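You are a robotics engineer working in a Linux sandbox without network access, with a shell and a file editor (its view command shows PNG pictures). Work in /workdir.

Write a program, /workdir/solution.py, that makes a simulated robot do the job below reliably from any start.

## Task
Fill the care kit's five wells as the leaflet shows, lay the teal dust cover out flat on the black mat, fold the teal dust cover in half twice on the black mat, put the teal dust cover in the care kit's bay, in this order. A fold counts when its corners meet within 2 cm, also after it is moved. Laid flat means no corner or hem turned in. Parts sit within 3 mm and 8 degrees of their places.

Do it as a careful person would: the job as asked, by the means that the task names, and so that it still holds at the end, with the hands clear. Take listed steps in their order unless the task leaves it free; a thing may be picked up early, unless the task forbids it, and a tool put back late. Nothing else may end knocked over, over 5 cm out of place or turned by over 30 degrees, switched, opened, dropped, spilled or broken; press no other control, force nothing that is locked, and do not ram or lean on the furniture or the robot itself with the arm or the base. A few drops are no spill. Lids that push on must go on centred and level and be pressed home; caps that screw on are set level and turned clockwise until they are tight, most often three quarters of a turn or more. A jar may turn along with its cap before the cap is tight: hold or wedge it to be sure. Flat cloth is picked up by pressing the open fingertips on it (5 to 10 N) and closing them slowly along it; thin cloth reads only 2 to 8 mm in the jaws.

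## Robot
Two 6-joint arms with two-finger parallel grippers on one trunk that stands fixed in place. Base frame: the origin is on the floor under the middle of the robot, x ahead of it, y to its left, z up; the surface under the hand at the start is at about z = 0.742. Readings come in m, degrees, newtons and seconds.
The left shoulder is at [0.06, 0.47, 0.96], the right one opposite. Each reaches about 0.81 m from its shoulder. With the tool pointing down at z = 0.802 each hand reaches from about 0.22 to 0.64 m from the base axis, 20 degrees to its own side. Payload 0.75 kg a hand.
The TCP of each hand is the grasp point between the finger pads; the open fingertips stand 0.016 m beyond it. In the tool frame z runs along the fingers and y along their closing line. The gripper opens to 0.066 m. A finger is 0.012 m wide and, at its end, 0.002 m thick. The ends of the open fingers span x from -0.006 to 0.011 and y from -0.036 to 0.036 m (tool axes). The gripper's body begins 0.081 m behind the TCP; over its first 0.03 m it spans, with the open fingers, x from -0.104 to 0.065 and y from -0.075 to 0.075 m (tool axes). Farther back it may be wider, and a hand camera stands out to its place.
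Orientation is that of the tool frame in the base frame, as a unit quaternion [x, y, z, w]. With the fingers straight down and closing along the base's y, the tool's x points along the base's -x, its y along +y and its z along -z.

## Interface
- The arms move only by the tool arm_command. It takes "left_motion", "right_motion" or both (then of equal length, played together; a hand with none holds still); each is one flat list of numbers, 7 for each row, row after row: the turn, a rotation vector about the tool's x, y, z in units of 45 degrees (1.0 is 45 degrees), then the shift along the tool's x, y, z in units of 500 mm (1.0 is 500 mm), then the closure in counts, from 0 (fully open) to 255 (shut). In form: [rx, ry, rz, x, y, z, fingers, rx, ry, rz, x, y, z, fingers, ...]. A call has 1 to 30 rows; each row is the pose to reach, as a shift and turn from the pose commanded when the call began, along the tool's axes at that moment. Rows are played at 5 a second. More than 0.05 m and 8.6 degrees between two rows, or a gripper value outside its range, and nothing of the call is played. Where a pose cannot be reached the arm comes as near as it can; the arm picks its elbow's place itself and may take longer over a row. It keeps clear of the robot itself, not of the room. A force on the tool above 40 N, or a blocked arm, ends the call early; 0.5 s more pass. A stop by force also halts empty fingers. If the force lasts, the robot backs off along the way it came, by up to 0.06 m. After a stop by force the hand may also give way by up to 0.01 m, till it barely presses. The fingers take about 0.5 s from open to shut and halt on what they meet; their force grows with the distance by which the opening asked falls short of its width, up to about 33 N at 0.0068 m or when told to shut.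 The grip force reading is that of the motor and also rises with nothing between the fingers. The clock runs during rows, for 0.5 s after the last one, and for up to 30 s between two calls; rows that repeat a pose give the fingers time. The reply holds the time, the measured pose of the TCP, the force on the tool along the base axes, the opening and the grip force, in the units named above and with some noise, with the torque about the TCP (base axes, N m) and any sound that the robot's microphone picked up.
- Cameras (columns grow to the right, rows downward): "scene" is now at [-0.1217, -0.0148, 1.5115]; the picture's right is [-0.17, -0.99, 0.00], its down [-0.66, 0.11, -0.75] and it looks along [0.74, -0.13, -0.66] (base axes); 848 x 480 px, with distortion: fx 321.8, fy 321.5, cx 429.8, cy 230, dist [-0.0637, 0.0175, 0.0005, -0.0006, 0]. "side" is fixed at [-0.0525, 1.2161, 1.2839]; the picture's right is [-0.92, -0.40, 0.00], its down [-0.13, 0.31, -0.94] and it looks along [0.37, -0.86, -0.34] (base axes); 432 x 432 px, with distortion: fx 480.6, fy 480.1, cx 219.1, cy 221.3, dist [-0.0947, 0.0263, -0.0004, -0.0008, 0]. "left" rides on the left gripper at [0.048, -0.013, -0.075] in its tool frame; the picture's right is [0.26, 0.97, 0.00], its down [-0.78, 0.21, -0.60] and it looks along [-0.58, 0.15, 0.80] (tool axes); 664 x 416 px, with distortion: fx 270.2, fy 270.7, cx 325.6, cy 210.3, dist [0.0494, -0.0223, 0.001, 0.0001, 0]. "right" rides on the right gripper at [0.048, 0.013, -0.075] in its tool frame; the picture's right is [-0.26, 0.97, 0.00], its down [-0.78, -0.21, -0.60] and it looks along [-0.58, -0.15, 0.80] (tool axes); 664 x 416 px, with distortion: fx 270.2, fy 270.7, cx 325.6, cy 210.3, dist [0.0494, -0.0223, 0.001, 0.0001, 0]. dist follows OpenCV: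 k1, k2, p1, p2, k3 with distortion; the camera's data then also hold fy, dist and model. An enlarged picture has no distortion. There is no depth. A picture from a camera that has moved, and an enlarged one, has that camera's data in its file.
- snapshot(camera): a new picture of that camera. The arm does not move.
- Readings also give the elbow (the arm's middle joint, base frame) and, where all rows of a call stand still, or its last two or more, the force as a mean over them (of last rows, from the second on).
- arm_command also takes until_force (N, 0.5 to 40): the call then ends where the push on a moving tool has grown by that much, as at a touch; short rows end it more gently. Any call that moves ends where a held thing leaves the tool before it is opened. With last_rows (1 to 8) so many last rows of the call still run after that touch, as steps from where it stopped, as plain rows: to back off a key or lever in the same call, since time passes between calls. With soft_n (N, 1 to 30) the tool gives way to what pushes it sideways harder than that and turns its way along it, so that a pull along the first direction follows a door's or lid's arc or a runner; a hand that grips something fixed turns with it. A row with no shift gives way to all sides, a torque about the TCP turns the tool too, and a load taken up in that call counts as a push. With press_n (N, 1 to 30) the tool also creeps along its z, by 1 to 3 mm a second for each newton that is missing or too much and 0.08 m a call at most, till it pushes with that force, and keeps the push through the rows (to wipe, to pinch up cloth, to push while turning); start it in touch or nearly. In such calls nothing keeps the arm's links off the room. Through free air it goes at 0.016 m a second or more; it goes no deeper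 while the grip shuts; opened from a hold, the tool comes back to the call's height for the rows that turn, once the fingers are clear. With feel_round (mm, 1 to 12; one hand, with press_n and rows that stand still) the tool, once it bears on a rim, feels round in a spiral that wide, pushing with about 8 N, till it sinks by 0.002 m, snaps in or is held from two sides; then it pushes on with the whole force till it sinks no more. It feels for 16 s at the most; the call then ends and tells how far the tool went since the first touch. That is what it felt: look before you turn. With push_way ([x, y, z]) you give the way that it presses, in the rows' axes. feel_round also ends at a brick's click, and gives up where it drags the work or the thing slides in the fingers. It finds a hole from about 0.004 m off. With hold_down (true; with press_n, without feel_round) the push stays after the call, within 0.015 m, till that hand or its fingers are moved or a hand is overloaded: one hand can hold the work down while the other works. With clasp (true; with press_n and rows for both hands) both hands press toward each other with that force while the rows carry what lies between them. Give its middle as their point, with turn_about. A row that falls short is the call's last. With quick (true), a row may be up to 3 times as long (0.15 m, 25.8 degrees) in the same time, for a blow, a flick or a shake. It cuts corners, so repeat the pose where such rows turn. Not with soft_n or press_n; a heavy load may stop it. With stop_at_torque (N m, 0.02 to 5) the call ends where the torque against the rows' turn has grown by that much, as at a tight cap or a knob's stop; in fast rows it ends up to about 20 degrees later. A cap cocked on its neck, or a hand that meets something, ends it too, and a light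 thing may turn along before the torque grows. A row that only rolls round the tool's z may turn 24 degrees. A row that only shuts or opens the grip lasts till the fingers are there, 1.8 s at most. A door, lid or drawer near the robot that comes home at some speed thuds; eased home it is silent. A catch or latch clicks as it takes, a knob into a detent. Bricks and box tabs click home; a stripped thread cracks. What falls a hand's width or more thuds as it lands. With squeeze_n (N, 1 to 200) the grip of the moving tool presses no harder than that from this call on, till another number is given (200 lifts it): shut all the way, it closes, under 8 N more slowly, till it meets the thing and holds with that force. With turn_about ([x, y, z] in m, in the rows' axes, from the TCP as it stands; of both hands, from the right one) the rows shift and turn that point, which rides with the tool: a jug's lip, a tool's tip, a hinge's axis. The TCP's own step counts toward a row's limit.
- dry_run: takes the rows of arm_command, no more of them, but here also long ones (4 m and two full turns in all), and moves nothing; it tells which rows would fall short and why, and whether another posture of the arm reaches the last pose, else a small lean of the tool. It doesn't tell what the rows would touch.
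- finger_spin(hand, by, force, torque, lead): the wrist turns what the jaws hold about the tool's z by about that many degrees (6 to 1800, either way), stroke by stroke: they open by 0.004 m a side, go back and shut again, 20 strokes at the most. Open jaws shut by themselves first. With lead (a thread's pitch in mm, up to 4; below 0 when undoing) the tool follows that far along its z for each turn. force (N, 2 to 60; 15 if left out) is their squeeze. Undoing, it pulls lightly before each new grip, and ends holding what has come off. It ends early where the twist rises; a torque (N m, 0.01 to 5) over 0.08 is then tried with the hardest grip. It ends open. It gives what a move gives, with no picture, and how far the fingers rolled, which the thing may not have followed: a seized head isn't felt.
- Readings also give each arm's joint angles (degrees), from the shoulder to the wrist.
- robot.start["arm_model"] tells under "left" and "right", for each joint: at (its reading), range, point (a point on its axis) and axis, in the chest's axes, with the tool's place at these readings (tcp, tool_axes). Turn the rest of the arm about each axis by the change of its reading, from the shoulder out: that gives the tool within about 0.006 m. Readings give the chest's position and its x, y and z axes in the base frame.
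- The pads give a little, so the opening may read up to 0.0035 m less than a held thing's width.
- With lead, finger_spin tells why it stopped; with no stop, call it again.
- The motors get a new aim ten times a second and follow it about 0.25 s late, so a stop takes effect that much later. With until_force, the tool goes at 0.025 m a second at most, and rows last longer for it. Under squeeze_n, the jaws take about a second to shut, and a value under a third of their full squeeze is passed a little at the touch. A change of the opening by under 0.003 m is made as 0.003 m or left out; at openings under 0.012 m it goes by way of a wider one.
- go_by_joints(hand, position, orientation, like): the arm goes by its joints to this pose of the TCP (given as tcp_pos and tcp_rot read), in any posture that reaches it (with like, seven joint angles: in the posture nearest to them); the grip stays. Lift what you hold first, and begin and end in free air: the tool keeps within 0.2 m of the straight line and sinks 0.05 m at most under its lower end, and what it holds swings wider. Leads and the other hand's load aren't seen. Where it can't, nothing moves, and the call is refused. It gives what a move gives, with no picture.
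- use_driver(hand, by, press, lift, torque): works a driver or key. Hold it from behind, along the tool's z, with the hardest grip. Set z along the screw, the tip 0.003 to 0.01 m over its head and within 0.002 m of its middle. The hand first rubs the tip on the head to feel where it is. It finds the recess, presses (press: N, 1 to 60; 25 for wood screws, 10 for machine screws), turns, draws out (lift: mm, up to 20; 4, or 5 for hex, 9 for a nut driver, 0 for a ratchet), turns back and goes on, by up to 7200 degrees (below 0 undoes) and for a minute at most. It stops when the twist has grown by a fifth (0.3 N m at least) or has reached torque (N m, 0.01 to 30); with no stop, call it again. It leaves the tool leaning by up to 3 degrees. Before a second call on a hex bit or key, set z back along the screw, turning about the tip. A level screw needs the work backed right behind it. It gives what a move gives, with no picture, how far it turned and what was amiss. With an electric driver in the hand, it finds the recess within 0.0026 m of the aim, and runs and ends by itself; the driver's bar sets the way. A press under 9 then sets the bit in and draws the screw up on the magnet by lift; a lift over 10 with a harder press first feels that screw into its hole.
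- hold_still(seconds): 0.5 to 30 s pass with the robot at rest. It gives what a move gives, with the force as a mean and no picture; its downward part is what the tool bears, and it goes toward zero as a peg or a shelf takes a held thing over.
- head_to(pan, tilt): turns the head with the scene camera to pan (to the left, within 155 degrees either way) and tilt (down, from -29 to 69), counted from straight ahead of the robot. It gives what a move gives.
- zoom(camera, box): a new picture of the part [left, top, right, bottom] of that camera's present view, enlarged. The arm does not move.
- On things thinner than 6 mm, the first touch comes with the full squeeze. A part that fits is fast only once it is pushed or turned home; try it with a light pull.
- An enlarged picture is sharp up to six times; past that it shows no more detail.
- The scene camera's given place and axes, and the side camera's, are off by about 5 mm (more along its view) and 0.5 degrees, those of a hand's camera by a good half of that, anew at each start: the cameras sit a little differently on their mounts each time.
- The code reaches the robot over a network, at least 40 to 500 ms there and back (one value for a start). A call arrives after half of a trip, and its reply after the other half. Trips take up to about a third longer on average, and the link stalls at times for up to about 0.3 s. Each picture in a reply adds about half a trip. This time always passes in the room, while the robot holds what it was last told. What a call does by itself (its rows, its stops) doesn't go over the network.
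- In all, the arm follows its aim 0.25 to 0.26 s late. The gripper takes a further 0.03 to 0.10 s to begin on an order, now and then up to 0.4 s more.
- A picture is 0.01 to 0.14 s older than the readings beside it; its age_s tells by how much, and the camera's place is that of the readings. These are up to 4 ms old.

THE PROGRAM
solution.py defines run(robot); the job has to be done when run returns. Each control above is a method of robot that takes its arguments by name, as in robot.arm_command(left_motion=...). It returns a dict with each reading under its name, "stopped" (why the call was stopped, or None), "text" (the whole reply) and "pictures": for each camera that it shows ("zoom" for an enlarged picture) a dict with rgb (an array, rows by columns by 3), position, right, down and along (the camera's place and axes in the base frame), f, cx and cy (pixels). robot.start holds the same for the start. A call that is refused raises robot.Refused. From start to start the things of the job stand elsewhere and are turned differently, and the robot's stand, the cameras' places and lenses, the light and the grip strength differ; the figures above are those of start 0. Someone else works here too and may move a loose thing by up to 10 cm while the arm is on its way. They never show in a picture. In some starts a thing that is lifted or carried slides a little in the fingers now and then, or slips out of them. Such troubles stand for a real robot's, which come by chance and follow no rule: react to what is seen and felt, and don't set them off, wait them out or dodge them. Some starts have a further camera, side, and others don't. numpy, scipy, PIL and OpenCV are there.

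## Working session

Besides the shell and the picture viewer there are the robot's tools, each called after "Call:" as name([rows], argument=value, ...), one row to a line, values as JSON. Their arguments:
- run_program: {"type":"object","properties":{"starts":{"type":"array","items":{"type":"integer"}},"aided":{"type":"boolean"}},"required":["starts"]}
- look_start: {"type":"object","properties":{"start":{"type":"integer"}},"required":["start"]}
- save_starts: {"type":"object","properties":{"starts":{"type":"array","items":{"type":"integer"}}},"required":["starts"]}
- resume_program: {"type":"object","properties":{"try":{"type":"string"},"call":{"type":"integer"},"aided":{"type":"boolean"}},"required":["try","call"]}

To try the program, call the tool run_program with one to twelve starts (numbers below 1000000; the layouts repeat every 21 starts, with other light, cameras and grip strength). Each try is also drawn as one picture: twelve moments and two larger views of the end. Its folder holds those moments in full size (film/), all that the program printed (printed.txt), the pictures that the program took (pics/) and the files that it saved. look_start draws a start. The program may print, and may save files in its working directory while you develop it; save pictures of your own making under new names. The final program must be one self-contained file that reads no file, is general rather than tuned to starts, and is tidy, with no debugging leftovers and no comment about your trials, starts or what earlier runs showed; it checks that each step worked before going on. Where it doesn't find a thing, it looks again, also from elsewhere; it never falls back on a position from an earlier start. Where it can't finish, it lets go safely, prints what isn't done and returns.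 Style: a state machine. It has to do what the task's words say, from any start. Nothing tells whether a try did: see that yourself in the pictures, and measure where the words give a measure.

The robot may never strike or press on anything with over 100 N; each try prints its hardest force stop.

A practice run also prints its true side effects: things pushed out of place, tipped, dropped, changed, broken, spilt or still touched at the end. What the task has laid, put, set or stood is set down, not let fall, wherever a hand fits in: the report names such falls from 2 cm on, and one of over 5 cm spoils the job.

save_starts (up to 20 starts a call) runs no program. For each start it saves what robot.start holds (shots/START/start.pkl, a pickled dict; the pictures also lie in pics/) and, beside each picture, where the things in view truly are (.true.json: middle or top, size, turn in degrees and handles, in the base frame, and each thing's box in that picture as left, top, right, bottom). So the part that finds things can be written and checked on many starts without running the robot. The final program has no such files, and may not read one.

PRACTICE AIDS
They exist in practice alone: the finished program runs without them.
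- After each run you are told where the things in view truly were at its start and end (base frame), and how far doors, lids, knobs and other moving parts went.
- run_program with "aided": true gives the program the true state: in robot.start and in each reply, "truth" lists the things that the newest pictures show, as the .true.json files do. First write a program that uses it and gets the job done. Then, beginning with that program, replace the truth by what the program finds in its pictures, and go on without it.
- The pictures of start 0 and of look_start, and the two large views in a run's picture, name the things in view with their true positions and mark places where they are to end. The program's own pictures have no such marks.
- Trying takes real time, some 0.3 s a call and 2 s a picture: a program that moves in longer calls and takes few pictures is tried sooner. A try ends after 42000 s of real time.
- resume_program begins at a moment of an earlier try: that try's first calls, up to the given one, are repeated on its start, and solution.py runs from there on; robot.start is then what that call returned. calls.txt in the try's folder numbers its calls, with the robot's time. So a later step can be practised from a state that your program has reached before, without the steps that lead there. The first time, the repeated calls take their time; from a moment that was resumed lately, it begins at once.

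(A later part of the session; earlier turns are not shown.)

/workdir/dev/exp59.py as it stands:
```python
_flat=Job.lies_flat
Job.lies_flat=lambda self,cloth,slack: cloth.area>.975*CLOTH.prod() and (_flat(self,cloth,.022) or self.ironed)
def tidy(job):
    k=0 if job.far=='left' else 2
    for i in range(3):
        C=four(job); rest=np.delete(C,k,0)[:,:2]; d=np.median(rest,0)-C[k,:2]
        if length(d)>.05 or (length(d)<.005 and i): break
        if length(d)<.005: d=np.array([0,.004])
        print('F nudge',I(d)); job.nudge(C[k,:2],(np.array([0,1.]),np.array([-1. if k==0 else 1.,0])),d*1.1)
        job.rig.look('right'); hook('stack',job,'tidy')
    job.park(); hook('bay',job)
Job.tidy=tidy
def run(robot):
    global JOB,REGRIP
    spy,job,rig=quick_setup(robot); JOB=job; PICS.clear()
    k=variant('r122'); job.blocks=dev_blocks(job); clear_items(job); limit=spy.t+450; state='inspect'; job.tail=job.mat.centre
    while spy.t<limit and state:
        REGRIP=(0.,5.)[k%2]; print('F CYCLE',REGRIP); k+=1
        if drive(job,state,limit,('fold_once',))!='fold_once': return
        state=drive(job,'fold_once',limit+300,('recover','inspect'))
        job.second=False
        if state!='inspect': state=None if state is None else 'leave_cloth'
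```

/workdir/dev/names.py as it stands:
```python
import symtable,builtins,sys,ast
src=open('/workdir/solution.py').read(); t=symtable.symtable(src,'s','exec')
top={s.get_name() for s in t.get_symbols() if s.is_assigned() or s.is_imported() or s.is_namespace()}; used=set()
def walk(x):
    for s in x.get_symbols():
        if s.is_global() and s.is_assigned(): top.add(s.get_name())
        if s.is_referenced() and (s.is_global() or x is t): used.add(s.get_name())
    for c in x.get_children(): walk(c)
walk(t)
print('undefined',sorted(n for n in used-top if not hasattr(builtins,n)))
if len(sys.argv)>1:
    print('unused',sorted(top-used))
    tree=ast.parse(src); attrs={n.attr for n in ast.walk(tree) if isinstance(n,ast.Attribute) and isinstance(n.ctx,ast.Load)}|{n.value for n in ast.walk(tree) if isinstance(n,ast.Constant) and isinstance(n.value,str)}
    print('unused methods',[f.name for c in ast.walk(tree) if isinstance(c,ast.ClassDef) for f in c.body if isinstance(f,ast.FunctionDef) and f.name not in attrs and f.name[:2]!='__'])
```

```bash
cd /workdir/dev; sed -n 165,335p p2_arm.py; sed -n 60,139p p4_plan.py
```

```text
        self.arms = {name: Arm(name, robot.start) for name in HANDS}
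        self.stopped = None
        self.head_turn, self.head_shift = np.eye(3), np.zeros(3)
        self.head = None

    def __getitem__(self, name):
        return self.arms[name]

    def note(self, reply):
        for arm in self.arms.values():
            arm.read(reply)
        self.stopped = reply["stopped"] or ("out of reach" if "out of reach" in reply.get("text", "") else None)
        return reply

    def wait(self, seconds):
        self.note(self.robot.hold_still(seconds=seconds))

    def jump(self, name, q):
        """Goes to a posture by the joints, in free air; after it the arm's aim is known exactly."""
        arm = self[name]
        aim = q - arm.play(q)[0]
        pos, axes = arm.chain(aim)[:2]
        like = np.insert(np.degrees(aim), 2, 0.0)
        self.note(self.robot.go_by_joints(hand=name, position=pos.tolist(), like=like.tolist(),
                                          orientation=Rotation.from_matrix(axes).as_quat().tolist()))
        arm.aim, arm.adrift = aim, False

    def arrive(self, postures):
        """Checks, in free air, that the hands have come to the ends of these tracks, and sets them right if not."""
        for name, track in postures.items():
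            arm, limit = self[name], self[name].play(track[-1])[1] + 0.028
            if (abs(arm.q - track[-1]) > limit).any():
                hook("astray", self, name, track[-1])
                self.jump(name, track[-1])
                if (abs(arm.q - track[-1]) > 1.5 * limit).any():
                    raise Trouble(f"the {name} hand is held up on its way")

    def motion(self, name, rows):
        """Rows of joint aims and a grip, in the form that the robot takes."""
        origin, frame = self[name].chain(self[name].aim)[:2]
        poses = [self[name].chain(row)[:2] for row in rows]
        return np.ravel([np.r_[np.degrees(rotvec(frame.T @ axes)) / 45, (pos - origin) @ frame / 0.5, row[6]]
                         for (pos, axes), row in zip(poses, rows)]).tolist()

    def allows(self, name, postures):
        """True unless the robot would hold the arm back on this track, for the sake of its own body."""
        rows = self.aims(name, postures)
        rows = rows[::-math.ceil(len(rows) / 30)][::-1]
        return "fall short" not in self.robot.dry_run(**{name + "_motion": self.motion(name, rows)})["text"]

    def send(self, tracks, **options):
        """Plays rows of joint aims and a grip, one list for each hand. False if the robot stopped early."""
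        rows = {name: [np.r_[self[name].aim, self[name].grip]] for name in tracks}
        for k in range(len(next(iter(tracks.values())))):
            parts = 1
            for name, track in tracks.items():
                before, after = self[name].chain(rows[name][-1]), self[name].chain(track[k])
                turn = math.degrees(length(rotvec(before[1].T @ after[1])))
                parts = max(parts, math.ceil(length(after[0] - before[0]) / 0.048), math.ceil(turn / 8.3))
            for name, track in tracks.items():
                rows[name] += list(np.linspace(rows[name][-1], track[k], parts + 1)[1:])
        total = len(next(iter(rows.values()))) - 1
        size = math.ceil(total / math.ceil(total / 30))
        for first in range(1, total + 1, size):
            motions = {name + "_motion": self.motion(name, track[first:first + size]) for name, track in rows.items()}
            reply = self.note(self.robot.arm_command(**motions, **options))
            for name, track in rows.items():
                last = track[first:first + size][-1]
                self[name].aim, self[name].grip = last[:6], last[6]
            if self.stopped:
                for arm in (self[name] for name in (HANDS if reply["stopped"] else rows)):
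                    arm.aim, arm.adrift = arm.q - arm.play(arm.q)[0], True
                return False
        return True

    def trace(self, paths, speed, spin, begin=None):
        """Joint readings, row by row, that take each hand along its path of poses; the hands keep in step."""
        postures = {name: [begin[name] if begin else self[name].q] for name in paths}
        now = {name: self[name].true_chain(postures[name][0])[:2] for name in paths}
        legs = len(next(iter(paths.values())))
        spans = []
        for leg in range(legs):
            span = 1e-6
            for name, path in paths.items():
                start, goal = path[leg - 1] if leg else now[name], path[leg]
                span = max(span, length(goal[0] - start[0]) / speed,
                           math.degrees(length(rotvec(start[1].T @ goal[1]))) / spin)
            spans.append(span)
        times = np.r_[0, np.cumsum(spans)]
        for moment in np.linspace(0, times[-1], max(1, math.ceil(times[-1] / 0.2)) + 1)[1:]:
            leg = min(int(np.searchsorted(times, moment)) - 1, legs - 1)
            for name, path in paths.items():
                pose = blend(path[leg - 1] if leg else now[name], path[leg], (moment - times[leg]) / spans[leg])
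                q = self[name].solve(*pose, postures[name][-1])
                if q is None:
                    raise Trouble(f"the {name} hand cannot reach {np.round(pose[0], 3)}")
                postures[name].append(q)
        return postures

    def aims(self, name, postures, opening=None):
        """Rows that lead each joint by as much as it will trail."""
        arm, rows = self[name], []
        grips = np.linspace(arm.grip, arm.grip if opening is None else counts(opening), len(postures))[1:]
        for before, q, closure in zip(postures, postures[1:], grips):
            sag, trail = arm.play(q)
            rows.append(np.r_[q - sag + trail * np.clip((q - before) / 0.0008, -1, 1), closure])
        return rows

    def move(self, paths, speed=0.18, spin=36.0, opening=None, **options):
        """Takes hands along straight legs through the given true poses. False if the robot stopped early."""
        return self.follow(self.trace(paths, speed, spin), opening, **options)

    def follow(self, postures, opening=None, **options):
        openings = opening if isinstance(opening, dict) else dict.fromkeys(postures, opening)
        return self.send({name: self.aims(name, track, openings[name]) for name, track in postures.items()}, **options)

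    def creep(self, name, goal, rows=1):
        """Rows to a near goal that lead each joint by as much as it trails now, if it goes on the same way."""
        arm = self[name]
        q = arm.solve(*goal, arm.q)
        if q is None:
            raise Trouble(f"the {name} hand cannot reach {np.round(goal[0], 3)}")
        sag, trail = arm.play(arm.q)
        error = q - arm.q
        lead = (arm.aim + sag - arm.q) * np.sign(error)
        lead = np.where(lead > 0.5 * trail, np.minimum(lead, 2 * trail), 0.85 * trail) * np.sign(error)
        return [np.r_[np.where(abs(error) > 0.0006, step - arm.play(step)[0] + lead, arm.aim), arm.grip]
                for step in np.linspace(arm.q, q, rows + 1)[1:]]

    def settle(self, goals, within=0.0008, tries=4):
        """Works off what is left between the hands and their goals, in free air."""
        for _ in range(tries):
            tracks = {name: self.creep(name, (pos, axes)) for name, (pos, axes) in goals.items()
                      if length(self[name].pose[0] - pos) > within or length(rotvec(self[name].pose[1].T @ axes)) > 0.012}
            if not tracks or not self.send(tracks):
                return

    def jaws(self, names, opening, rows=1, **options):
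        """Changes the opening over so many rows while the arms hold their aims."""
        tracks = {name: [np.r_[self[name].aim, closure]
                         for closure in np.linspace(self[name].grip, counts(opening), rows + 1)[1:]] for name in names}
        return self.send(tracks, **options)

    def turn_head(self, pan, tilt):
        self.note(self.robot.head_to(pan=pan, tilt=tilt))
        self.wait(0.5)

    def _true_camera(self, name, picture):
        camera = Camera(picture)
        if name == "scene":
            return camera.placed(camera.axes @ self.head_turn, camera.pos + camera.axes @ self.head_shift)
        arm = self[name]
        camera.mount = arm.read_axes.T @ camera.axes, (camera.pos - arm.read_pos) @ arm.read_axes
        camera.q, camera.opening = arm.q, arm.opening
        camera.axes, camera.pos = arm.camera_pose(arm.q, camera.mount)
        return camera

    def look(self, name):
        camera = self._true_camera(name, self.robot.snapshot(camera=name)["pictures"][name])
        if name == "scene":
            self.head = camera
        return camera

    def enlarge(self, points, margin=6):
        """An enlarged picture from the head camera that holds all these points."""
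        pixels = self.head.pixel(points)
        low = np.clip(pixels.min(0) - margin, 0, self.head.size - 21)
        high = np.clip(pixels.max(0) + margin, low + 20, self.head.size - 1)
        reply = self.robot.zoom(camera="scene", box=[int(v) for v in (*low, *high)])
        return self._true_camera("scene", reply["pictures"]["zoom"])



def forearm_gap(arm, q, blocks):
    points = arm.true_chain(q)[2]
    line = np.linspace(points[2], points[4], 8)
    return min(line[:, 2].min() - MAT_Z, least_gap(blocks, line)) - 0.045


def between_hands(first, second, opening=0.03):
    """The least distance between two hands."""
    if length(first[0] - second[0]) > 0.55:
        return 0.1
    gaps = []
    for one, two in ((first, second), (second, first)):
        local = (one[0] + np.vstack([BODY_POINTS, finger_points(opening)]) @ one[1].T - two[0]) @ two[1]
        for low, high in HAND_BOXES:
            gaps.append(length(np.maximum(np.maximum(low - local, local - high), 0)).min())
    return min(min(gaps), length(first[0] - second[0]) - opening - 0.02)


def leaned(arm, tip, axes, stretch=0.575):
    """The pose with the fingers' ends at tip, its axes swung away from the shoulder just enough to reach there."""
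    pivot = at(-normal_of(way(arm.bearing(tip))), 0.0)
    poses = [tip_pose(tip, rot(pivot * math.radians(swing)) @ axes) for swing in range(0, 112, 2)]
    stretches = np.array([arm.stretch(*pose) for pose in poses])
    return poses[int(np.argmax(stretches <= max(stretch, stretches.min())))]


def lifted(arm, pose, z):
    """The pose, raised to at least this height of the fingers' ends."""
    tip = pose[0] + pose[1] @ TIP
    return leaned(arm, at(tip, z), pose[1], max(0.585, arm.stretch(*pose))) if tip[2] < z else pose


def route(rig, goals, blocks, floors, load=None):
    """Postures that take hands up, across at the lowest clear one of these heights, and down to their goal poses.

    load holds the points, in the tool's frame, of what a hand carries.
    """
    best = None
    for floor in floors:
        try:
            rise = rig.trace({name: [lifted(rig[name], rig[name].pose, floor)] for name in goals}, 0.2, 38)
            above = {name: rig[name].posture(*lifted(rig[name], goal, floor)) for name, goal in goals.items()}
            if any(q is None for q in above.values()):
                continue
            descent = rig.trace({name: [goal] for name, goal in goals.items()}, 0.18, 38, above)
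        except Trouble:
            continue
        rows = 1 + int(max(np.max(abs(above[name] - rise[name][-1]) / np.radians([4.5, 5, 7, 8, 8, 8])) for name in goals))
        across = {name: np.linspace(rise[name][-1], above[name], rows + 1) for name in goals}
        gap = 1.0
        for k in range(rows + 1):
            poses = {name: rig[name].true_chain(across[name][k] if name in goals else rig[name].q)[:2] for name in HANDS}
            gap = min([gap, between_hands(*poses.values())] + [hand_gap(poses[name], 0.05, blocks) for name in goals])
            for name in goals if load is not None else ():
                points = poses[name][0] + load @ poses[name][1].T
                gap = min(gap, least_gap(blocks, points), points[:, 2].min() - MAT_Z)
        if best is None or gap > best[0]:
            best = gap, {name: rise[name][:-1] + list(across[name]) + descent[name][1:] for name in goals}
        if gap > 0.018:
            break
    if best is None or best[0] < 0.005:
        raise Trouble("there is no clear way for the hand")
    return best[1]


def travel(rig, goals, blocks, opening=None, floor=0.9):
    """Takes empty hands up, across and down to their goal poses."""
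    for _ in range(3):
        for name in goals:
            arm = rig[name]
            if arm.adrift:
                tip = at(arm.tip, max(arm.tip[2], floor))
                rig.move({name: [leaned(arm, tip, arm.pose[1])]})
                rig.jump(name, arm.q)
        postures = route(rig, goals, blocks, (floor, floor + 0.07, floor + 0.15))
        if rig.follow(postures, opening):
            return rig.arrive(postures)
    raise Trouble(f"the hand was stopped on its way: {rig.stopped}")
```

```bash
cd /workdir/runs; for s in 1 13 3; do echo "=== $s"; awk '/PLAN 3/{f=1} f' 096_start$s/out.txt | grep -vE "^  (kit|wells)|stopped" | cut -c1-190 | head -48; done
```

```text
=== 1
  PLAN 3 left Place(foot=array([ 0.3134, -0.0163,  0.742 ]), axis=array([0., 0., 1.])) lean 0 az -15 > -120
== STATE grasp 106 t 169
  hover shift [-0.6 -0.1  0. ] share 0.60 [0. 0. 1.] ([0.388, 0.386, 0.789], 0)
   held true-believed [-2. -4.  0.] tilt 1 believed 0.0
== STATE deliver 111 t 178
  over w 0.0262 true-believed [-3. -2. -1.] tilt 0 believed 0.3
  review match 0.55 slide -1.5 swing 0
== STATE set_down 113 t 184
  lowered 0.748 err [ 0.4 -1.  -0.3] tilt [-0.3  0.2] F [ 1.6 -2.8  5.3] w 0.0262
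  lowered 0.740 err [-0.5  0.1  1.4] tilt [-0. -0.] F [-2.6  3.6  7.6] w 0.0262
  lowered 0.737 err [-0.2 -0.1  4.2] tilt [0.1 0.1] F [-8.  14.  10.8] w 0.0262
== STATE plan_item 117 t 190
  PLAN 3 right packs lean 10 az 60 > 60
== STATE grasp 117 t 190
  hover shift [0.5 0.4 0. ] share 0.80 [0. 0. 1.] ([0.311, -0.019, 0.791], 0)
   held true-believed [-3. -3.  0.] tilt 0 believed 0.0
== STATE deliver 122 t 200
  over w 0.0262 true-believed [-4. -3. -1.] tilt 0 believed 0.1
  review match 0.94 slide -2.0 swing 0
== STATE insert 124 t 205
  lowered 0.779 err [-1.6  0.  -1.4] tilt [0.2 0.1] F [3.  0.4 6.4] w 0.0262
  lowered 0.771 err [-0.6  0.8 -0.3] tilt [-0.  -0.3] F [3.2 2.8 6. ] w 0.0262
  lowered 0.764 err [-0.5  1.  -0.7] tilt [-0.   0.2] F [ 3.5 -0.3  6.1] w 0.0262
  lowered 0.761 err [0.4 0.4 1.3] tilt [-0.2 -0.2] F [ 0.7  0.5 12.1] w 0.0262
  lowered 0.756 err [-0.3  0.2 -0.4] tilt [ 0.  -0.1] F [ 3.9 -0.3  7.1] w 0.0262
  lowered 0.742 err [0.2 0.2 0.2] tilt [0.3 0. ] F [ 2.7 -0.6  6.8] w 0.0262
  lowered 0.739 err [0.8 0.2 2.2] tilt [-0.4 -0. ] F [ 3.1 -2.5 18.6] w 0.0262
   home true-believed [-4. -3.  3.] tilt 0 believed 0.4
  review match 0.67 slide 2.0 swing 0
== STATE next_item 135 t 220
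  seated? 3 [ 1.6  2.  -6.4] 0.4 ([0.331, -0.374, 0.793], 0)
== STATE plan_item 138 t 224
  PLAN 4 left Place(foot=array([ 0.3134, -0.0163,  0.742 ]), axis=array([0., 0., 1.])) lean 0 az 0 > 0
== STATE grasp 138 t 224
  hover shift [-1.  -0.1  0. ] share 1.00 [0. 0. 1.] ([0.573, 0.502, 0.768], 0)
   held true-believed [-1. -4.  1.] tilt 1 believed 0.2
== STATE deliver 145 t 235
  over w 0.0149 true-believed [-4. -3. -1.] tilt 1 believed 0.2
  review match 0.87 slide -2.5 swing 0
== STATE set_down 147 t 240
  lowered 0.748 err [-1.3  2.1 -1.9] tilt [ 0.2 -0.2] F [-0.9  1.5  4.8] w 0.0149
  lowered 0.740 err [-0.   0.7 -0.1] tilt [ 0.1 -0.2] F [-11.   21.5   5.4] w 0.0149
  lowered 0.737 err [ 0.9 -0.2  2.8] tilt [-0.1 -0. ] F [ 0.4  0.1 12.3] w 0.0149
== STATE plan_item 151 t 247
  PLAN 4 right packs lean 10 az 60 > 60
== STATE grasp 151 t 247
  hover shift [-0.7  0.9  0. ] share 1.00 [0. 0. 1.] ([0.31, -0.019, 0.77], 0)
   held true-believed [-3. -3.  0.] tilt 1 believed 0.0
=== 13
  PLAN 3 left Place(foot=array([ 0.3337, -0.007 ,  0.742 ]), axis=array([0., 0., 1.])) lean 0 az 15 > -60
== STATE grasp 106 t 152
  hover shift [1.4 1.3 0. ] share 0.77 [0. 0. 1.] ([0.296, 0.527, 0.789], 0)
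   held true-believed [-3. -4.  0.] tilt 1 believed 0.0
== STATE deliver 111 t 158
  over w 0.0260 true-believed [-4. -2. -1.] tilt 1 believed 0.2
  review match 0.87 slide 1.5 swing 0
== STATE set_down 113 t 163
  lowered 0.748 err [ 0.1 -0.1 -0.7] tilt [-0.2 -0. ] F [ 1.2 -3.6  3.2] w 0.026
  lowered 0.740 err [ 0.5 -0.9  3.8] tilt [-0.2  0.1] F [ 2.1 -2.7 10.8] w 0.026
== STATE plan_item 116 t 168
  PLAN 3 right packs lean 10 az 60 > 60
== STATE grasp 116 t 168
  hover shift [-1.  -0.5  0. ] share 0.83 [0. 0. 1.] ([0.329, -0.01, 0.791], 0)
   held true-believed [-5. -2. -0.] tilt 1 believed 0.1
== STATE deliver 121 t 177
  over w 0.0260 true-believed [-7. -2. -1.] tilt 1 believed 0.2
  review match 0.74 slide -0.5 swing 0
== STATE insert 123 t 181
  lowered 0.779 err [-3.3 -1.8 -3.3] tilt [0.8 0.3] F [3.9 0.7 6.6] w 0.026
  lowered 0.771 err [-0.7 -0.2  0.1] tilt [-0.2 -0.2] F [3.4 0.4 6.4] w 0.026
  lowered 0.764 err [2.  0.6 0.7] tilt [-0.3 -0.3] F [2.  0.9 6.1] w 0.026
  lowered 0.761 err [-0.1 -0.7  0.2] tilt [-0.   0.3] F [2.9 0.2 5.4] w 0.026
  lowered 0.756 err [-0.5  0.  -0.6] tilt [ 0.3 -0. ] F [-0.2  2.2  6. ] w 0.026
  lowered 0.742 err [ 0.6 -0.8  1.3] tilt [-0.1  0. ] F [ 3.  -0.3  9.4] w 0.026
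  lowered 0.739 err [1.5 0.8 3.9] tilt [-0.6 -0.3] F [-1.8 -0.1 22.4] w 0.026
   home true-believed [-7. -2.  1.] tilt 1 believed 0.7
  review match 0.70 slide 0.5 swing 0
== STATE next_item 134 t 194
  seated? 3 [ 0.9  1.3 -7.3] 0.4 ([0.33, -0.325, 0.793], 0)
  found 3 [np.float64(1.12)] Place(foot=array([ 0.3688, -0.3447,  0.74  ]), axis=array([0., 0., 1.])) ([0.33, -0.325, 0.793], 0)
== STATE plan_item 137 t 198
  PLAN 3 right packs lean 10 az 60 > 60
== STATE grasp 137 t 198
  hover shift [-6.9  4.3 14.2] share 0.52 [-0.4308  0.2974  0.852 ] ([0.33, -0.325, 0.793], 0)
== STATE plan_item 140 t 203
  PLAN 3 right packs lean 13 az -227 > 60
== STATE grasp 140 t 203
  hover shift [ 2.  -1.5 -3.3] share 0.55 [-0.4265  0.2954  0.8549] ([0.33, -0.325, 0.793], 0)
   held true-believed [-12.   2.   0.] tilt 1 believed 31.2
== STATE deliver 146 t 210
  over w 0.0260 true-believed [-5.  2.  3.] tilt 30 believed 0.2
  review match 0.41 slide -0.5 swing 0
== STATE insert 148 t 214
  lowered 0.779 err [-0.7  0.   0.3] tilt [0. 0.] F [2.5 1.3 6.7] w 0.026
  lowered 0.771 err [ 0.2 -0.2 -0.2] tilt [ 0. -0.] F [3.8 1.3 7.1] w 0.026
  lowered 0.764 err [1.5 0.  0.9] tilt [-0.3 -0.1] F [2.3 2.  6.8] w 0.026
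  lowered 0.761 err [ 1.5 -0.3  0.4] tilt [-0.5 -0.1] F [ 4.4 -1.5  7.8] w 0.026
=== 3
  PLAN 3 left Place(foot=array([ 0.3291, -0.0097,  0.742 ]), axis=array([0., 0., 1.])) lean 0 az -30 > -60
== STATE grasp 105 t 158
  hover shift [-0.9 -0.4  0. ] share 0.77 [0. 0. 1.] ([0.532, 0.251, 0.789], 0)
   held true-believed [ 1. -0.  0.] tilt 0 believed 0.2
== STATE deliver 112 t 168
  over w 0.0260 true-believed [ 1. -0. -0.] tilt 1 believed 0.7
  review match 0.85 slide 0.5 swing 0
== STATE set_down 114 t 170
  lowered 0.748 err [ 0.7 -1.3  1.3] tilt [-0.1  0.3] F [-6.9 15.2  2.3] w 0.026
  lowered 0.740 err [ 0.  -0.2  2.8] tilt [-0.2  0.1] F [ 0.2 -0.5  9.4] w 0.026
== STATE plan_item 117 t 175
  PLAN 3 right packs lean 10 az 60 > 60
== STATE grasp 117 t 175
  hover shift [-1.4 -0.5  0. ] share 0.77 [0. 0. 1.] ([0.33, -0.01, 0.791], 0)
   held true-believed [ 1. -0. -0.] tilt 1 believed 0.1
== STATE deliver 124 t 186
SLIP the load slipped out of the fingers
== STATE recover_item 125 t 188
== STATE next_item 127 t 192
  found 3 [np.float64(1.07), np.float64(1.38)] Place(foot=array([0.3362, 0.0041, 0.7555]), axis=array([0.5751, 0.8181, 0.    ])) ([0.364, 0.042, 0.756], 90)
== STATE plan_item 132 t 199
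  PLAN 3 left Place(foot=array([0.3091, 0.0103, 0.742 ]), axis=array([0., 0., 1.])) lean 45 az -125 > -150
== STATE grasp 132 t 199
  hover shift [-1.  -1.8  0.1] share 0.65 [0.5184 0.8467 0.1196] ([0.364, 0.042, 0.756], 90)
   held true-believed [ 1. -1. -5.] tilt 90 believed 83.1
== STATE deliver 141 t 213
   [reply] 142 left hand out of reach, approached as far as the arm can: row 27 (row 27: the arm would meet the robot's body; short by 0.028 m and 0.0 degrees)
   [reply] 143 left hand out of reach, approached as far as the arm can: row 1 (row 1: the arm would meet the robot's body; short by 0.039 m and 2.0 degrees)
   [reply] 144 left hand out of reach, approached as far as the arm can: row 1 (row 1: the arm would meet the robot's body; short by 0.039 m and 2.0 degrees)
   [reply] 145 left hand out of reach, approached as far as the arm can: row 1 (row 1: the arm would meet the robot's body; short by 0.038 m and 2.0 degrees)
== STATE recover_item 145 t 222
  lowered 0.762 err [ 1.8  7.2 -7.3] tilt [30.1 48.1] F [-5.   8.6  9.6] w 0.026
  lowered 0.754 err [3.7 3.6 0.3] tilt [29.9 48.2] F [-12.7  16.7  14.5] w 0.026
  lowered 0.751 err [4.5 2.5 3.2] tilt [29.8 48.4] F [-2.8  8.6 17.8] w 0.026
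== STATE next_item 150 t 231
  found 3 [np.float64(0.8), np.float64(1.35)] Place(foot=array([0.3403, 0.0064, 0.7555]), axis=array([0.5183, 0.8552, 0.    ])) ([0.365, 0.046, 0.756], 90)
== STATE plan_item 156 t 242
  PLAN 3 left Place(foot=array([0.3091, 0.0103, 0.742 ]), axis=array([0., 0., 1.])) lean 45 az -121 > -150
== STATE grasp 156 t 242
  hover shift [-1.4 -1.1  0.1] share 0.65 [0.4862 0.8672 0.1079] ([0.365, 0.046, 0.756], 90)
   held true-believed [ 1. -2. -6.] tilt 90 believed 83.8
== STATE deliver 163 t 254
   [reply] 164 left hand out of reach, approached as far as the arm can: row 27 (row 27: the arm would meet the robot's body; short by 0.005 m and 0.0 degrees)
   [reply] 165 left hand out of reach, approached as far as the arm can: row 1 (row 1: the arm would meet the robot's body; short by 0.044 m and 2.0 degrees)
   [reply] 166 left hand out of reach, approached as far as the arm can: row 1 (row 1: the arm would meet the robot's body; short by 0.043 m and 2.0 degrees)
   [reply] 167 left hand out of reach, approached as far as the arm can: row 1 (row 1: the arm would meet the robot's body; short by 0.038 m and 1.0 degrees)
== STATE recover_item 167 t 263
  ASTRAY left [-0.2  1.4 -0.4 -2.   0.   0.9]
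```

```bash
cd /workdir/dev; wc -l p*.py devkit.py hooksm.py exp59.py; cat mk.sh; df -h /workdir | tail -1
```

```text
   168 p1_base.py
   335 p2_arm.py
   181 p3_survey.py
   139 p4_plan.py
   238 p5_items.py
   190 p6_cloth.py
   119 p7_moves.py
   237 p7_pinch.py
    75 p7_stroke.py
   359 p8a_items.py
   174 p8b_spread.py
   309 p8c_fold.py
    12 pk.py
   206 devkit.py
    80 hooksm.py
    22 exp59.py
  2844 total
#!/bin/sh
cd /workdir/dev; cat p[0-8]*.py devkit.py "$@" > ../solution.py; python3 -m py_compile ../solution.py && echo built
python3 names.py
/dev/vda        252G   49G   33G  61% /
```

```bash
cd /workdir/dev; cat p8c_fold.py
```

```text
    # ------------------------------------------------------------ folding and stowing

    def see_folded(self, size, tag):
        """The cloth's outline, which has to be about a rectangle of this size."""
        self.park()
        cloth = self.see_cloth(tag)
        sides = cloth.rectangle()[2]
        if abs(sides - size).max() > 0.07 or not 0.75 < cloth.area / size.prod() < 1.45:
            raise Trouble("the dust cover has come out of its fold")
        return cloth

    def take_best(self, options):
        """Pinches in the best of these ways that keeps the hands apart; returns the pinches, or None after a miss."""
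        choices = sorted(itertools.product(*options.values()), key=lambda plans: sum(plan.cost for plan in plans))
        for plans in choices:
            if len(plans) == 1 or between_hands(plans[0].pose(), plans[1].pose(), plans[0].opening) > 0.02:
                pinches = dict(zip(options, plans))
                return pinches if self.take(pinches, 3) else None
        raise Trouble("the hands cannot pinch the dust cover where it lies")

    def drape(self, pinches, goal, facing, hang):
        """Lifts the ridge between two pinches till both halves hang, and draws them over the table's edge onto the mat.

        The ridge ends at the goal, facing this way.
        """
        rig, toward = self.rig, way(facing)
        start = (rig["left"].tip + rig["right"].tip)[:2] / 2
        turn = wrap(facing + 90 - heading(pinches["left"].point - pinches["right"].point))
        first, edge = turn - facing, goal - toward * (goal[0] - BEFORE_TABLE) / toward[0]
        carry(rig, held_path(rig, pinches, [(start, 0.1, 0)]), 0.1)
        hook("ridge", self, "half", pinches)
        carry(rig, held_path(rig, pinches, [(start + share * (edge - start), hang + 0.05, share * first)
                                            for share in np.linspace(0, 1, 9)]), 0.11)
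        rig.wait(0.6)
        hook("pairs", self, "hanging")
        carry(rig, held_path(rig, pinches, [(edge + share * (goal - edge), rise * hang, np.interp(share, [0.2, 0.7], [first, turn]))
                                            for share, rise in DRAPE]), 0.09)
        hook("pairs", self, "laid")

    def leave_fold(self, aways, opening):
        """Lets go of the fold, and moves the hands apart."""
        rig = self.rig
        apart = unit(rig["left"].tip - rig["right"].tip)[:2]
        let_go(rig, dict.fromkeys(HANDS, aways), opening)
        rig.move({name: [leaned(rig[name], rig[name].tip + at(0.03 * SIDE[name] * apart, 0.02), rig[name].pose[1])] for name in HANDS})

    def fold_once(self):
        """Both hands pinch up the line midway between the long hems, and lay the halves down with their hems toward the robot."""
        rig, cloth = self.rig, self.cloth
        self.far, self.ironed = "left" if self.mat.centre[1] > 0 else "right", False
        side, box, corners, options = SIDE[self.far], cloth.box(), cloth.corners(), {}
        across, along = unit(box[1] - box[0]), unit(box[0] - box[3])
        for name, ends in zip(HANDS, (corners[:2], corners[:1:-1])):
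            out = SIDE[name] * along
            hems = [cloth.edge(end - 0.06 * out, sign * across) for end, sign in zip(ends, (-1, 1))]
            middle = cloth.edge(np.mean(hems, 0) + 0.06 * out - STAGGER * across, out)
            plans = pinch_options(rig[name], middle - INSET * out, heading(across), 0.052, (1, 1), 0, self.blocks)
            options[name] = list(itertools.islice(plans, 3))
        hook("flat", self)
        pinches = self.take_best(options)
        if pinches is None:
            return "inspect"
        hook("ridge", self, "ridge", pinches)
        self.drape(pinches, CREASE_AT * [1, side], side * STRIP_TURN, 0.135)
        self.tail = CREASE_AT * [1, side] - 0.15 * way(side * STRIP_TURN)
        self.leave_fold(way(side * STRIP_TURN), 0.04)
        return "bare_hem"

    def see_strip(self):
        """The middles of the strip's closed edge and of its hems, and the way from the former to the latter."""
        cloth = self.see_folded(STRIP, "strip")
        middle, along, sides = cloth.rectangle()
        along = along * np.sign(along[1])
        out, points = normal_of(along), []
        for sign in (-1, 1):
            ends = [cloth.edge(middle + 0.04 * sign * out + end * sides[1] / 2 * along, end * along) for end in (-1, 1)]
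            points.append(cloth.edge(np.mean(ends, 0) + 0.03 * sign * out, sign * out))
        hook("strip", self, along, out, points)
        return *points, out

    def see_bare(self, hem, out, aside):
        """How much of the lower hem lies bare, so far to the left and to the right of its middle."""
        spots = {name: hem - SIDE[name] * aside * normal_of(out) for name in HANDS}
        camera = self.rig.enlarge(at([spot + a * normal_of(out) + b * out for spot in spots.values()
                                      for a in (-0.04, 0.04) for b in (-0.05, 0.04)], MAT_Z))
        bare = {name: hem_band(camera, spot, out)[1] for name, spot in spots.items()}
        hook("bared", self, camera, bare)
        return bare

    def bare_hem(self):
        """Both hands slide the strip's upper layer toward the closed edge, till a narrow band of the lower one lies bare."""
        rig, (crease, hem, out) = self.rig, self.see_strip()
        bare, draws = self.see_bare(hem, out, 0.06), {}
        for name in HANDS:
            spot = crease + DRAW_INSET * out - SIDE[name] * DRAW_APART * normal_of(out)
            draws[name] = next(pinch_options(rig[name], spot, heading(out) + 90, DRAW_OPENING, (2, 2), 0, self.blocks), None)
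        if min(bare.values()) < BARING - 0.0015 and None not in draws.values():
            travel(rig, {name: plan.pose(0.03) for name, plan in draws.items()}, self.blocks, DRAW_OPENING)
            touch_down(rig, draws)
            for _ in range(4):
                short = {name: BARING - width + 0.001 * (not width) for name, width in bare.items() if width < BARING - 0.001}
                if short:
                    draw_back(rig, draws, {name: -(lack + 0.0005) * out for name, lack in short.items()})
                    bare = self.see_bare(hem, out, 0.06)
            rig.move({name: [lifted(rig[name], rig[name].pose, MAT_Z + 0.06)] for name in HANDS}, 0.06)
        return "fold_twice"

    def set_on_band(self, name, plan, out):
        """Presses the fingertips down on the bare band, and sets them anew till they are just outside the upper hem."""
        rig = self.rig
        for _ in range(5):
            touch_down(rig, {name: plan}, HEM_PRESS)
            short = HEM_LEAD - finger_lead(rig.look(name), plan, out).mean()
            hook("note", "lead", round((HEM_LEAD - short) * 1e3, 1))
            if abs(short) < 0.0013:
                return
            rig.move({name: [plan.pose(0.022)]}, 0.06)
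            plan.point = plan.point + np.clip(0.8 * short, -0.006, 0.006) * out
        raise Trouble("the fingertips do not find the lower hem")

    def fold_twice(self):
        """One hand pinches both hems at their middle, from the bare band; the other the closed edge opposite. Then they drape it."""
        rig, far, near, (crease, hem, out) = self.rig, self.far, OTHER[self.far], self.see_strip()
        bare = min(self.see_bare(hem, out, HEM_OPENING / 2).values())
        if not 0.004 < bare < 0.015:
            raise Trouble("the hems of the first fold do not lie as they should")
        hems = Pinch(hem - (bare + HEM_INSET) * out, heading(-out), HEM_TILT, HEM_OPENING, (1, 1))
        pinches = {near: hems, far: Pinch(crease + CREASE_INSET * out, heading(-out), 0, HEM_OPENING, (2, 2))}
        travel(rig, {near: hems.pose(0.025)}, self.blocks, HEM_OPENING)
        hems.point = hem_band(rig.look(near), hem, out)[0] - (bare + HEM_INSET) * out
        self.set_on_band(near, hems, out)
        travel(rig, {far: pinches[far].pose(0.035)}, self.blocks, HEM_OPENING)
        touch_down(rig, {far: pinches[far]}, HEM_PRESS)
        gather(rig, pinches, HEM_PRESS)
        hook("undrawn", self)
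        lift_pinch(rig, pinches)
        hook("ridge", self, "ridge2", pinches)
        toward = way(self.spine_way())
        self.drape(pinches, PACKET_FROM + [abs(toward) @ [PACKET[1], PACKET[0] / 2], 0.04 * toward[1]], self.spine_way(), 0.19)
        self.tail = rig[near].tip[:2] - 0.19 * toward
        return "take_spine"

    def spine_way(self):
        """The way that the packet's spine is to face: toward the case, as far as the mat leaves room behind it."""
        return np.interp(self.mat.centre[1], [-0.18, -0.08, 0.07], [-5, -15, -37])

    def plan_handover(self):
        """The left hand's pose, leaning out of the way, and the right hand's pinch beside it at the middle of the spine."""
        left, right = self.rig["left"], self.rig["right"]
        along = unit(left.tip - right.tip)[:2]
        point = (left.tip + right.tip)[:2] / 2 - 0.009 * normal_of(along)
        plans = list(pinch_options(right, point, heading(along) + 90, SPINE_OPENING, (0, 4), 0.85, self.blocks))
        for lean, plan in itertools.product(range(0, 50, 5), plans):
            pose = leaned(left, left.tip + 0.01 * UP, rot(at(normal_of(along), 0.0) * math.radians(lean)) @ left.pose[1], 0.585)
            if min(between_hands(pose, plan.pose(rise), 0.01) for rise in (0.0, 0.04)) > 0.014:
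                try:
                    self.rig.trace({"right": self.trail_path(plan)}, 0.2, 60, {"right": right.posture(*plan.pose())})
                    hook("note", "handover", lean, plan.azimuth, plan.tilt)
                    return pose, plan
                except Trouble:
                    continue
        raise Trouble("the right hand cannot take the packet over")

    def grip_spine(self, plan, force=0.0):
        """Lowers the right hand's jaws astride the raised spine and shuts them; False unless they hold all its layers."""
        rig = self.rig
        rig.move({"right": [plan.pose(0.04)]}, 0.06, opening=plan.opening)
        if force:
            touch_down(rig, {"right": plan}, force)
            gather(rig, {"right": plan}, force)
        else:
            rig.move({"right": [plan.pose(0.002)]}, 0.04)
        for opening in np.linspace(plan.opening, 0.0, 3)[1:] if not force else ():
            rig.follow({"right": [rig["right"].q] + [rig["right"].nearest(*plan.pose(0.002, width), rig["right"].q)
                                                     for width in np.linspace(rig["right"].opening, opening, 5)[1:]]}, opening)
        rig.jaws(["right"], 0.0)
        hook("spine", self, "shut")
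        return rig["right"].opening > FOUR_LAYERS

    def take_spine(self):
        """While the left hand keeps the spine up, the right one pinches its middle, so that it stands there; then both let go."""
        rig = self.rig
        hook("stack", self, "draped")
        pose, self.spine = self.plan_handover()
        let_go(rig, {"right": np.zeros(2)}, 0.024)
        carry(rig, {"left": [pose]}, 0.04)
        self.hover_over_spine()
        self.grip_spine(self.spine)
        draw_out(rig, ["left"], 0.02)
        self.park(["left"])
        hook("stack", self, "handed")
        rig.jaws(["right"], 0.024, 5)
        rig.move({"right": [self.spine.pose(0.045)]}, 0.04)
        return "stow"

    def hover_over_spine(self):
        """Turns the right hand as its pinch on the spine needs it, well away from the left hand, and then brings it there."""
        rig, (pos, axes) = self.rig, self.spine.pose(0.04)
        aside = pos + at(0.07 * unit(pos - rig["left"].tip)[:2], 0.02), axes
        travel(rig, {"right": aside}, self.blocks, self.spine.opening, 0.83)
        rig.move({"right": [(pos, axes)]}, 0.08)

    def trail_path(self, plan):
        """Poses that lead the packet by this pinch on its spine low over the rim and squarely into the bay."""
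        end, start, out, paths = self.kit.bay + SPINE_IN_BAY, plan.shut(), way(self.spine_way()), []
        shares = np.linspace(0, 1, 25)[:, None]
        for swerve in np.arange(0.0, 0.13, 0.01):
            knots = start, start + 0.09 * out, end + [swerve, 0.5 * (start[1] - end[1])], end
            spots = sum(math.comb(3, k) * shares ** k * (1 - shares) ** (3 - k) * knot for k, knot in enumerate(knots))
            tail, turns = start - TRAIL * out, []
            for spot in spots:
                tail = spot - TRAIL * unit(spot - tail)
                turns.append(wrap(heading(spot - tail) - heading(out)))
            paths.append((abs(wrap(heading(out) + turns[-1] + 97)), swerve, spots, turns))
        *_, spots, turns = min(paths)
        hook("note", "swerve", *_)
        turns = np.array(turns) * wrap(-90 - heading(out)) / turns[-1]
        heights = np.minimum(np.interp(spots[:, 1] - self.kit.bay[1], *INTO_BAY), 0.02 + 0.8 * length(spots - start))
        return [leaned(self.rig["right"], at(spot, MAT_Z + height),
                       rot([math.radians(BAY_LEAN) * max(0.0, 2 * share - 1), 0, 0])
                       @ attitude(plan.azimuth + turn, plan.tilt * max(0.0, 1 - 2 * share)), 0.58)
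                for spot, height, turn, share in zip(spots, heights, turns, shares[:, 0])]

    def squaring(self, end):
        """How far along x the packet's way has to end from this pose, for its tail to come in squarely behind the hand."""
        tip, (x, y) = self.rig["right"].tip, self.kit.bay
        cloth = find_cloth(self.rig.enlarge(at([[x + a, y + b] for a in (-0.2, 0.2) for b in (-0.02, 0.28)], MAT_Z)), MAT_Z + 0.02)
        tail = [] if cloth is None else cloth.grid.xy[cloth.mask & (cloth.grid.xy[..., 1] > tip[1] + 0.13)]
        if len(tail) < 1000:
            return 0.0
        goal = np.clip(tip[0] + 0.9 * (tail[:, 0].mean() - tip[0]), x - 0.06, x + 0.05)
        hook("note", "squaring", tip.round(3), tail.mean(0).round(3), goal - (end[0] + end[1] @ TIP)[0])
        return goal - (end[0] + end[1] @ TIP)[0]

    def stow(self):
        """The right hand takes the packet by its spine and trails it into the bay, so that the corners stay stacked."""
        rig = self.rig
        self.park()
        hook("stack", self, "mat")
        self.see_kit()
        travel(rig, {"right": self.spine.pose(0.045)}, self.blocks, self.spine.opening)
        self.spine.point = self.spine.point - 0.002 * way(self.spine_way())
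        for self.spine.opening in (0.056, 0.06, 0.064):
            if self.grip_spine(self.spine, REGRIP):
                break
            rig.jaws(["right"], 0.024, 5)
        else:
            raise Trouble("the fingers do not get hold of the whole packet")
        hook("stack", self, "regripped")
        path = self.trail_path(self.spine)
        half = int(np.argmin([abs(pos[1] - self.kit.bay[1]) for pos, _ in path]))
        carry(rig, {"right": path[:half + 1]}, 0.09)
        hook("stack", self, "half")
        shifts = np.linspace(0, self.squaring(path[-1]), len(path) - half)
        carry(rig, {"right": [(pos + [shift, 0, 0], axes) for shift, (pos, axes) in zip(shifts, path[half:])]}, 0.07)
        hook("stack", self, "laid")
        self.tail = self.kit.bay + [0.07 * SIDE[OTHER[self.far]], 0.1]
        let_go(rig, {"right": np.array([0.0, 1.0])}, 0.02)
        self.park()
        hook("bay", self)
        hook("stack", self, "bay")
        return "tidy"

    def nudge(self, corner, outs, shift):
        """Presses the packet's top layer near this corner, and slides it by the shift; outs are its hems' outward ways."""
        rig, blocks = self.rig, [block for block in self.blocks if block is not self.kit.block]
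        spot = corner - 0.032 * outs[0] - 0.036 * outs[1]
        plan = next(pinch_options(rig["right"], spot, heading(outs[1]), DRAW_OPENING, (5, 5), 0, blocks), None)
        if plan is None:
            raise Trouble("the right hand cannot reach the packet's corner")
        travel(rig, {"right": plan.pose(0.055)}, self.blocks, DRAW_OPENING)
        touch_down(rig, {"right": plan}, 0.6 * PRESS)
        draw_back(rig, {"right": plan}, {"right": shift})
        rig.move({"right": [plan.pose(0.06)]}, 0.06)

    def leave_cloth(self):
        """After a fold that has gone wrong."""
        self.put_down(HANDS)
        return "unfold"

    def unfold(self):
        """Pinches the top layer of the folded cloth near its loose corners, so that it falls open when lifted."""
        self.park()
        cloth, options = self.see_cloth("unfold"), []
        blocks = [block for block in self.blocks if block.aside(cloth.centre) > 0]
        for corner, name, jaw_way in itertools.product(cloth.corners(), HANDS, range(0, 180, 30)):
            spot = corner + 0.06 * unit(cloth.centre - corner)
            for plan in itertools.islice(pinch_options(self.rig[name], spot, jaw_way, 0.05, (3, 3), 0, blocks), 1):
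                missed = sum(length(point - spot) < 0.03 for point in self.missed)
                options.append((0.3 * plan.cost + missed + 20 * length(spot - self.tail), name, plan))
        if not options:
            raise Trouble("no hand can pinch the dust cover where it lies")
        _, name, plan = min(options, key=lambda option: option[0])
        if not self.take({name: plan}, 2):
            return "unfold"
        self.holder = name
        carry(self.rig, {name: [upright(self.rig[name], at(plan.point, 1.05), plan.azimuth)]}, 0.15)
        return "trail"

    def recover(self):
        """After a slip: trails what one hand still holds, or else looks afresh."""
        held = [name for name in HANDS if holds(self.rig[name])]
        if not held:
            self.put_down(HANDS)
            return "inspect"
        self.holder = held[0] if len(held) == 1 else self.far or held[0]
        let_go(self.rig, {OTHER[self.holder]: np.zeros(2)})
        self.park([OTHER[self.holder]])
        return "trail"
```

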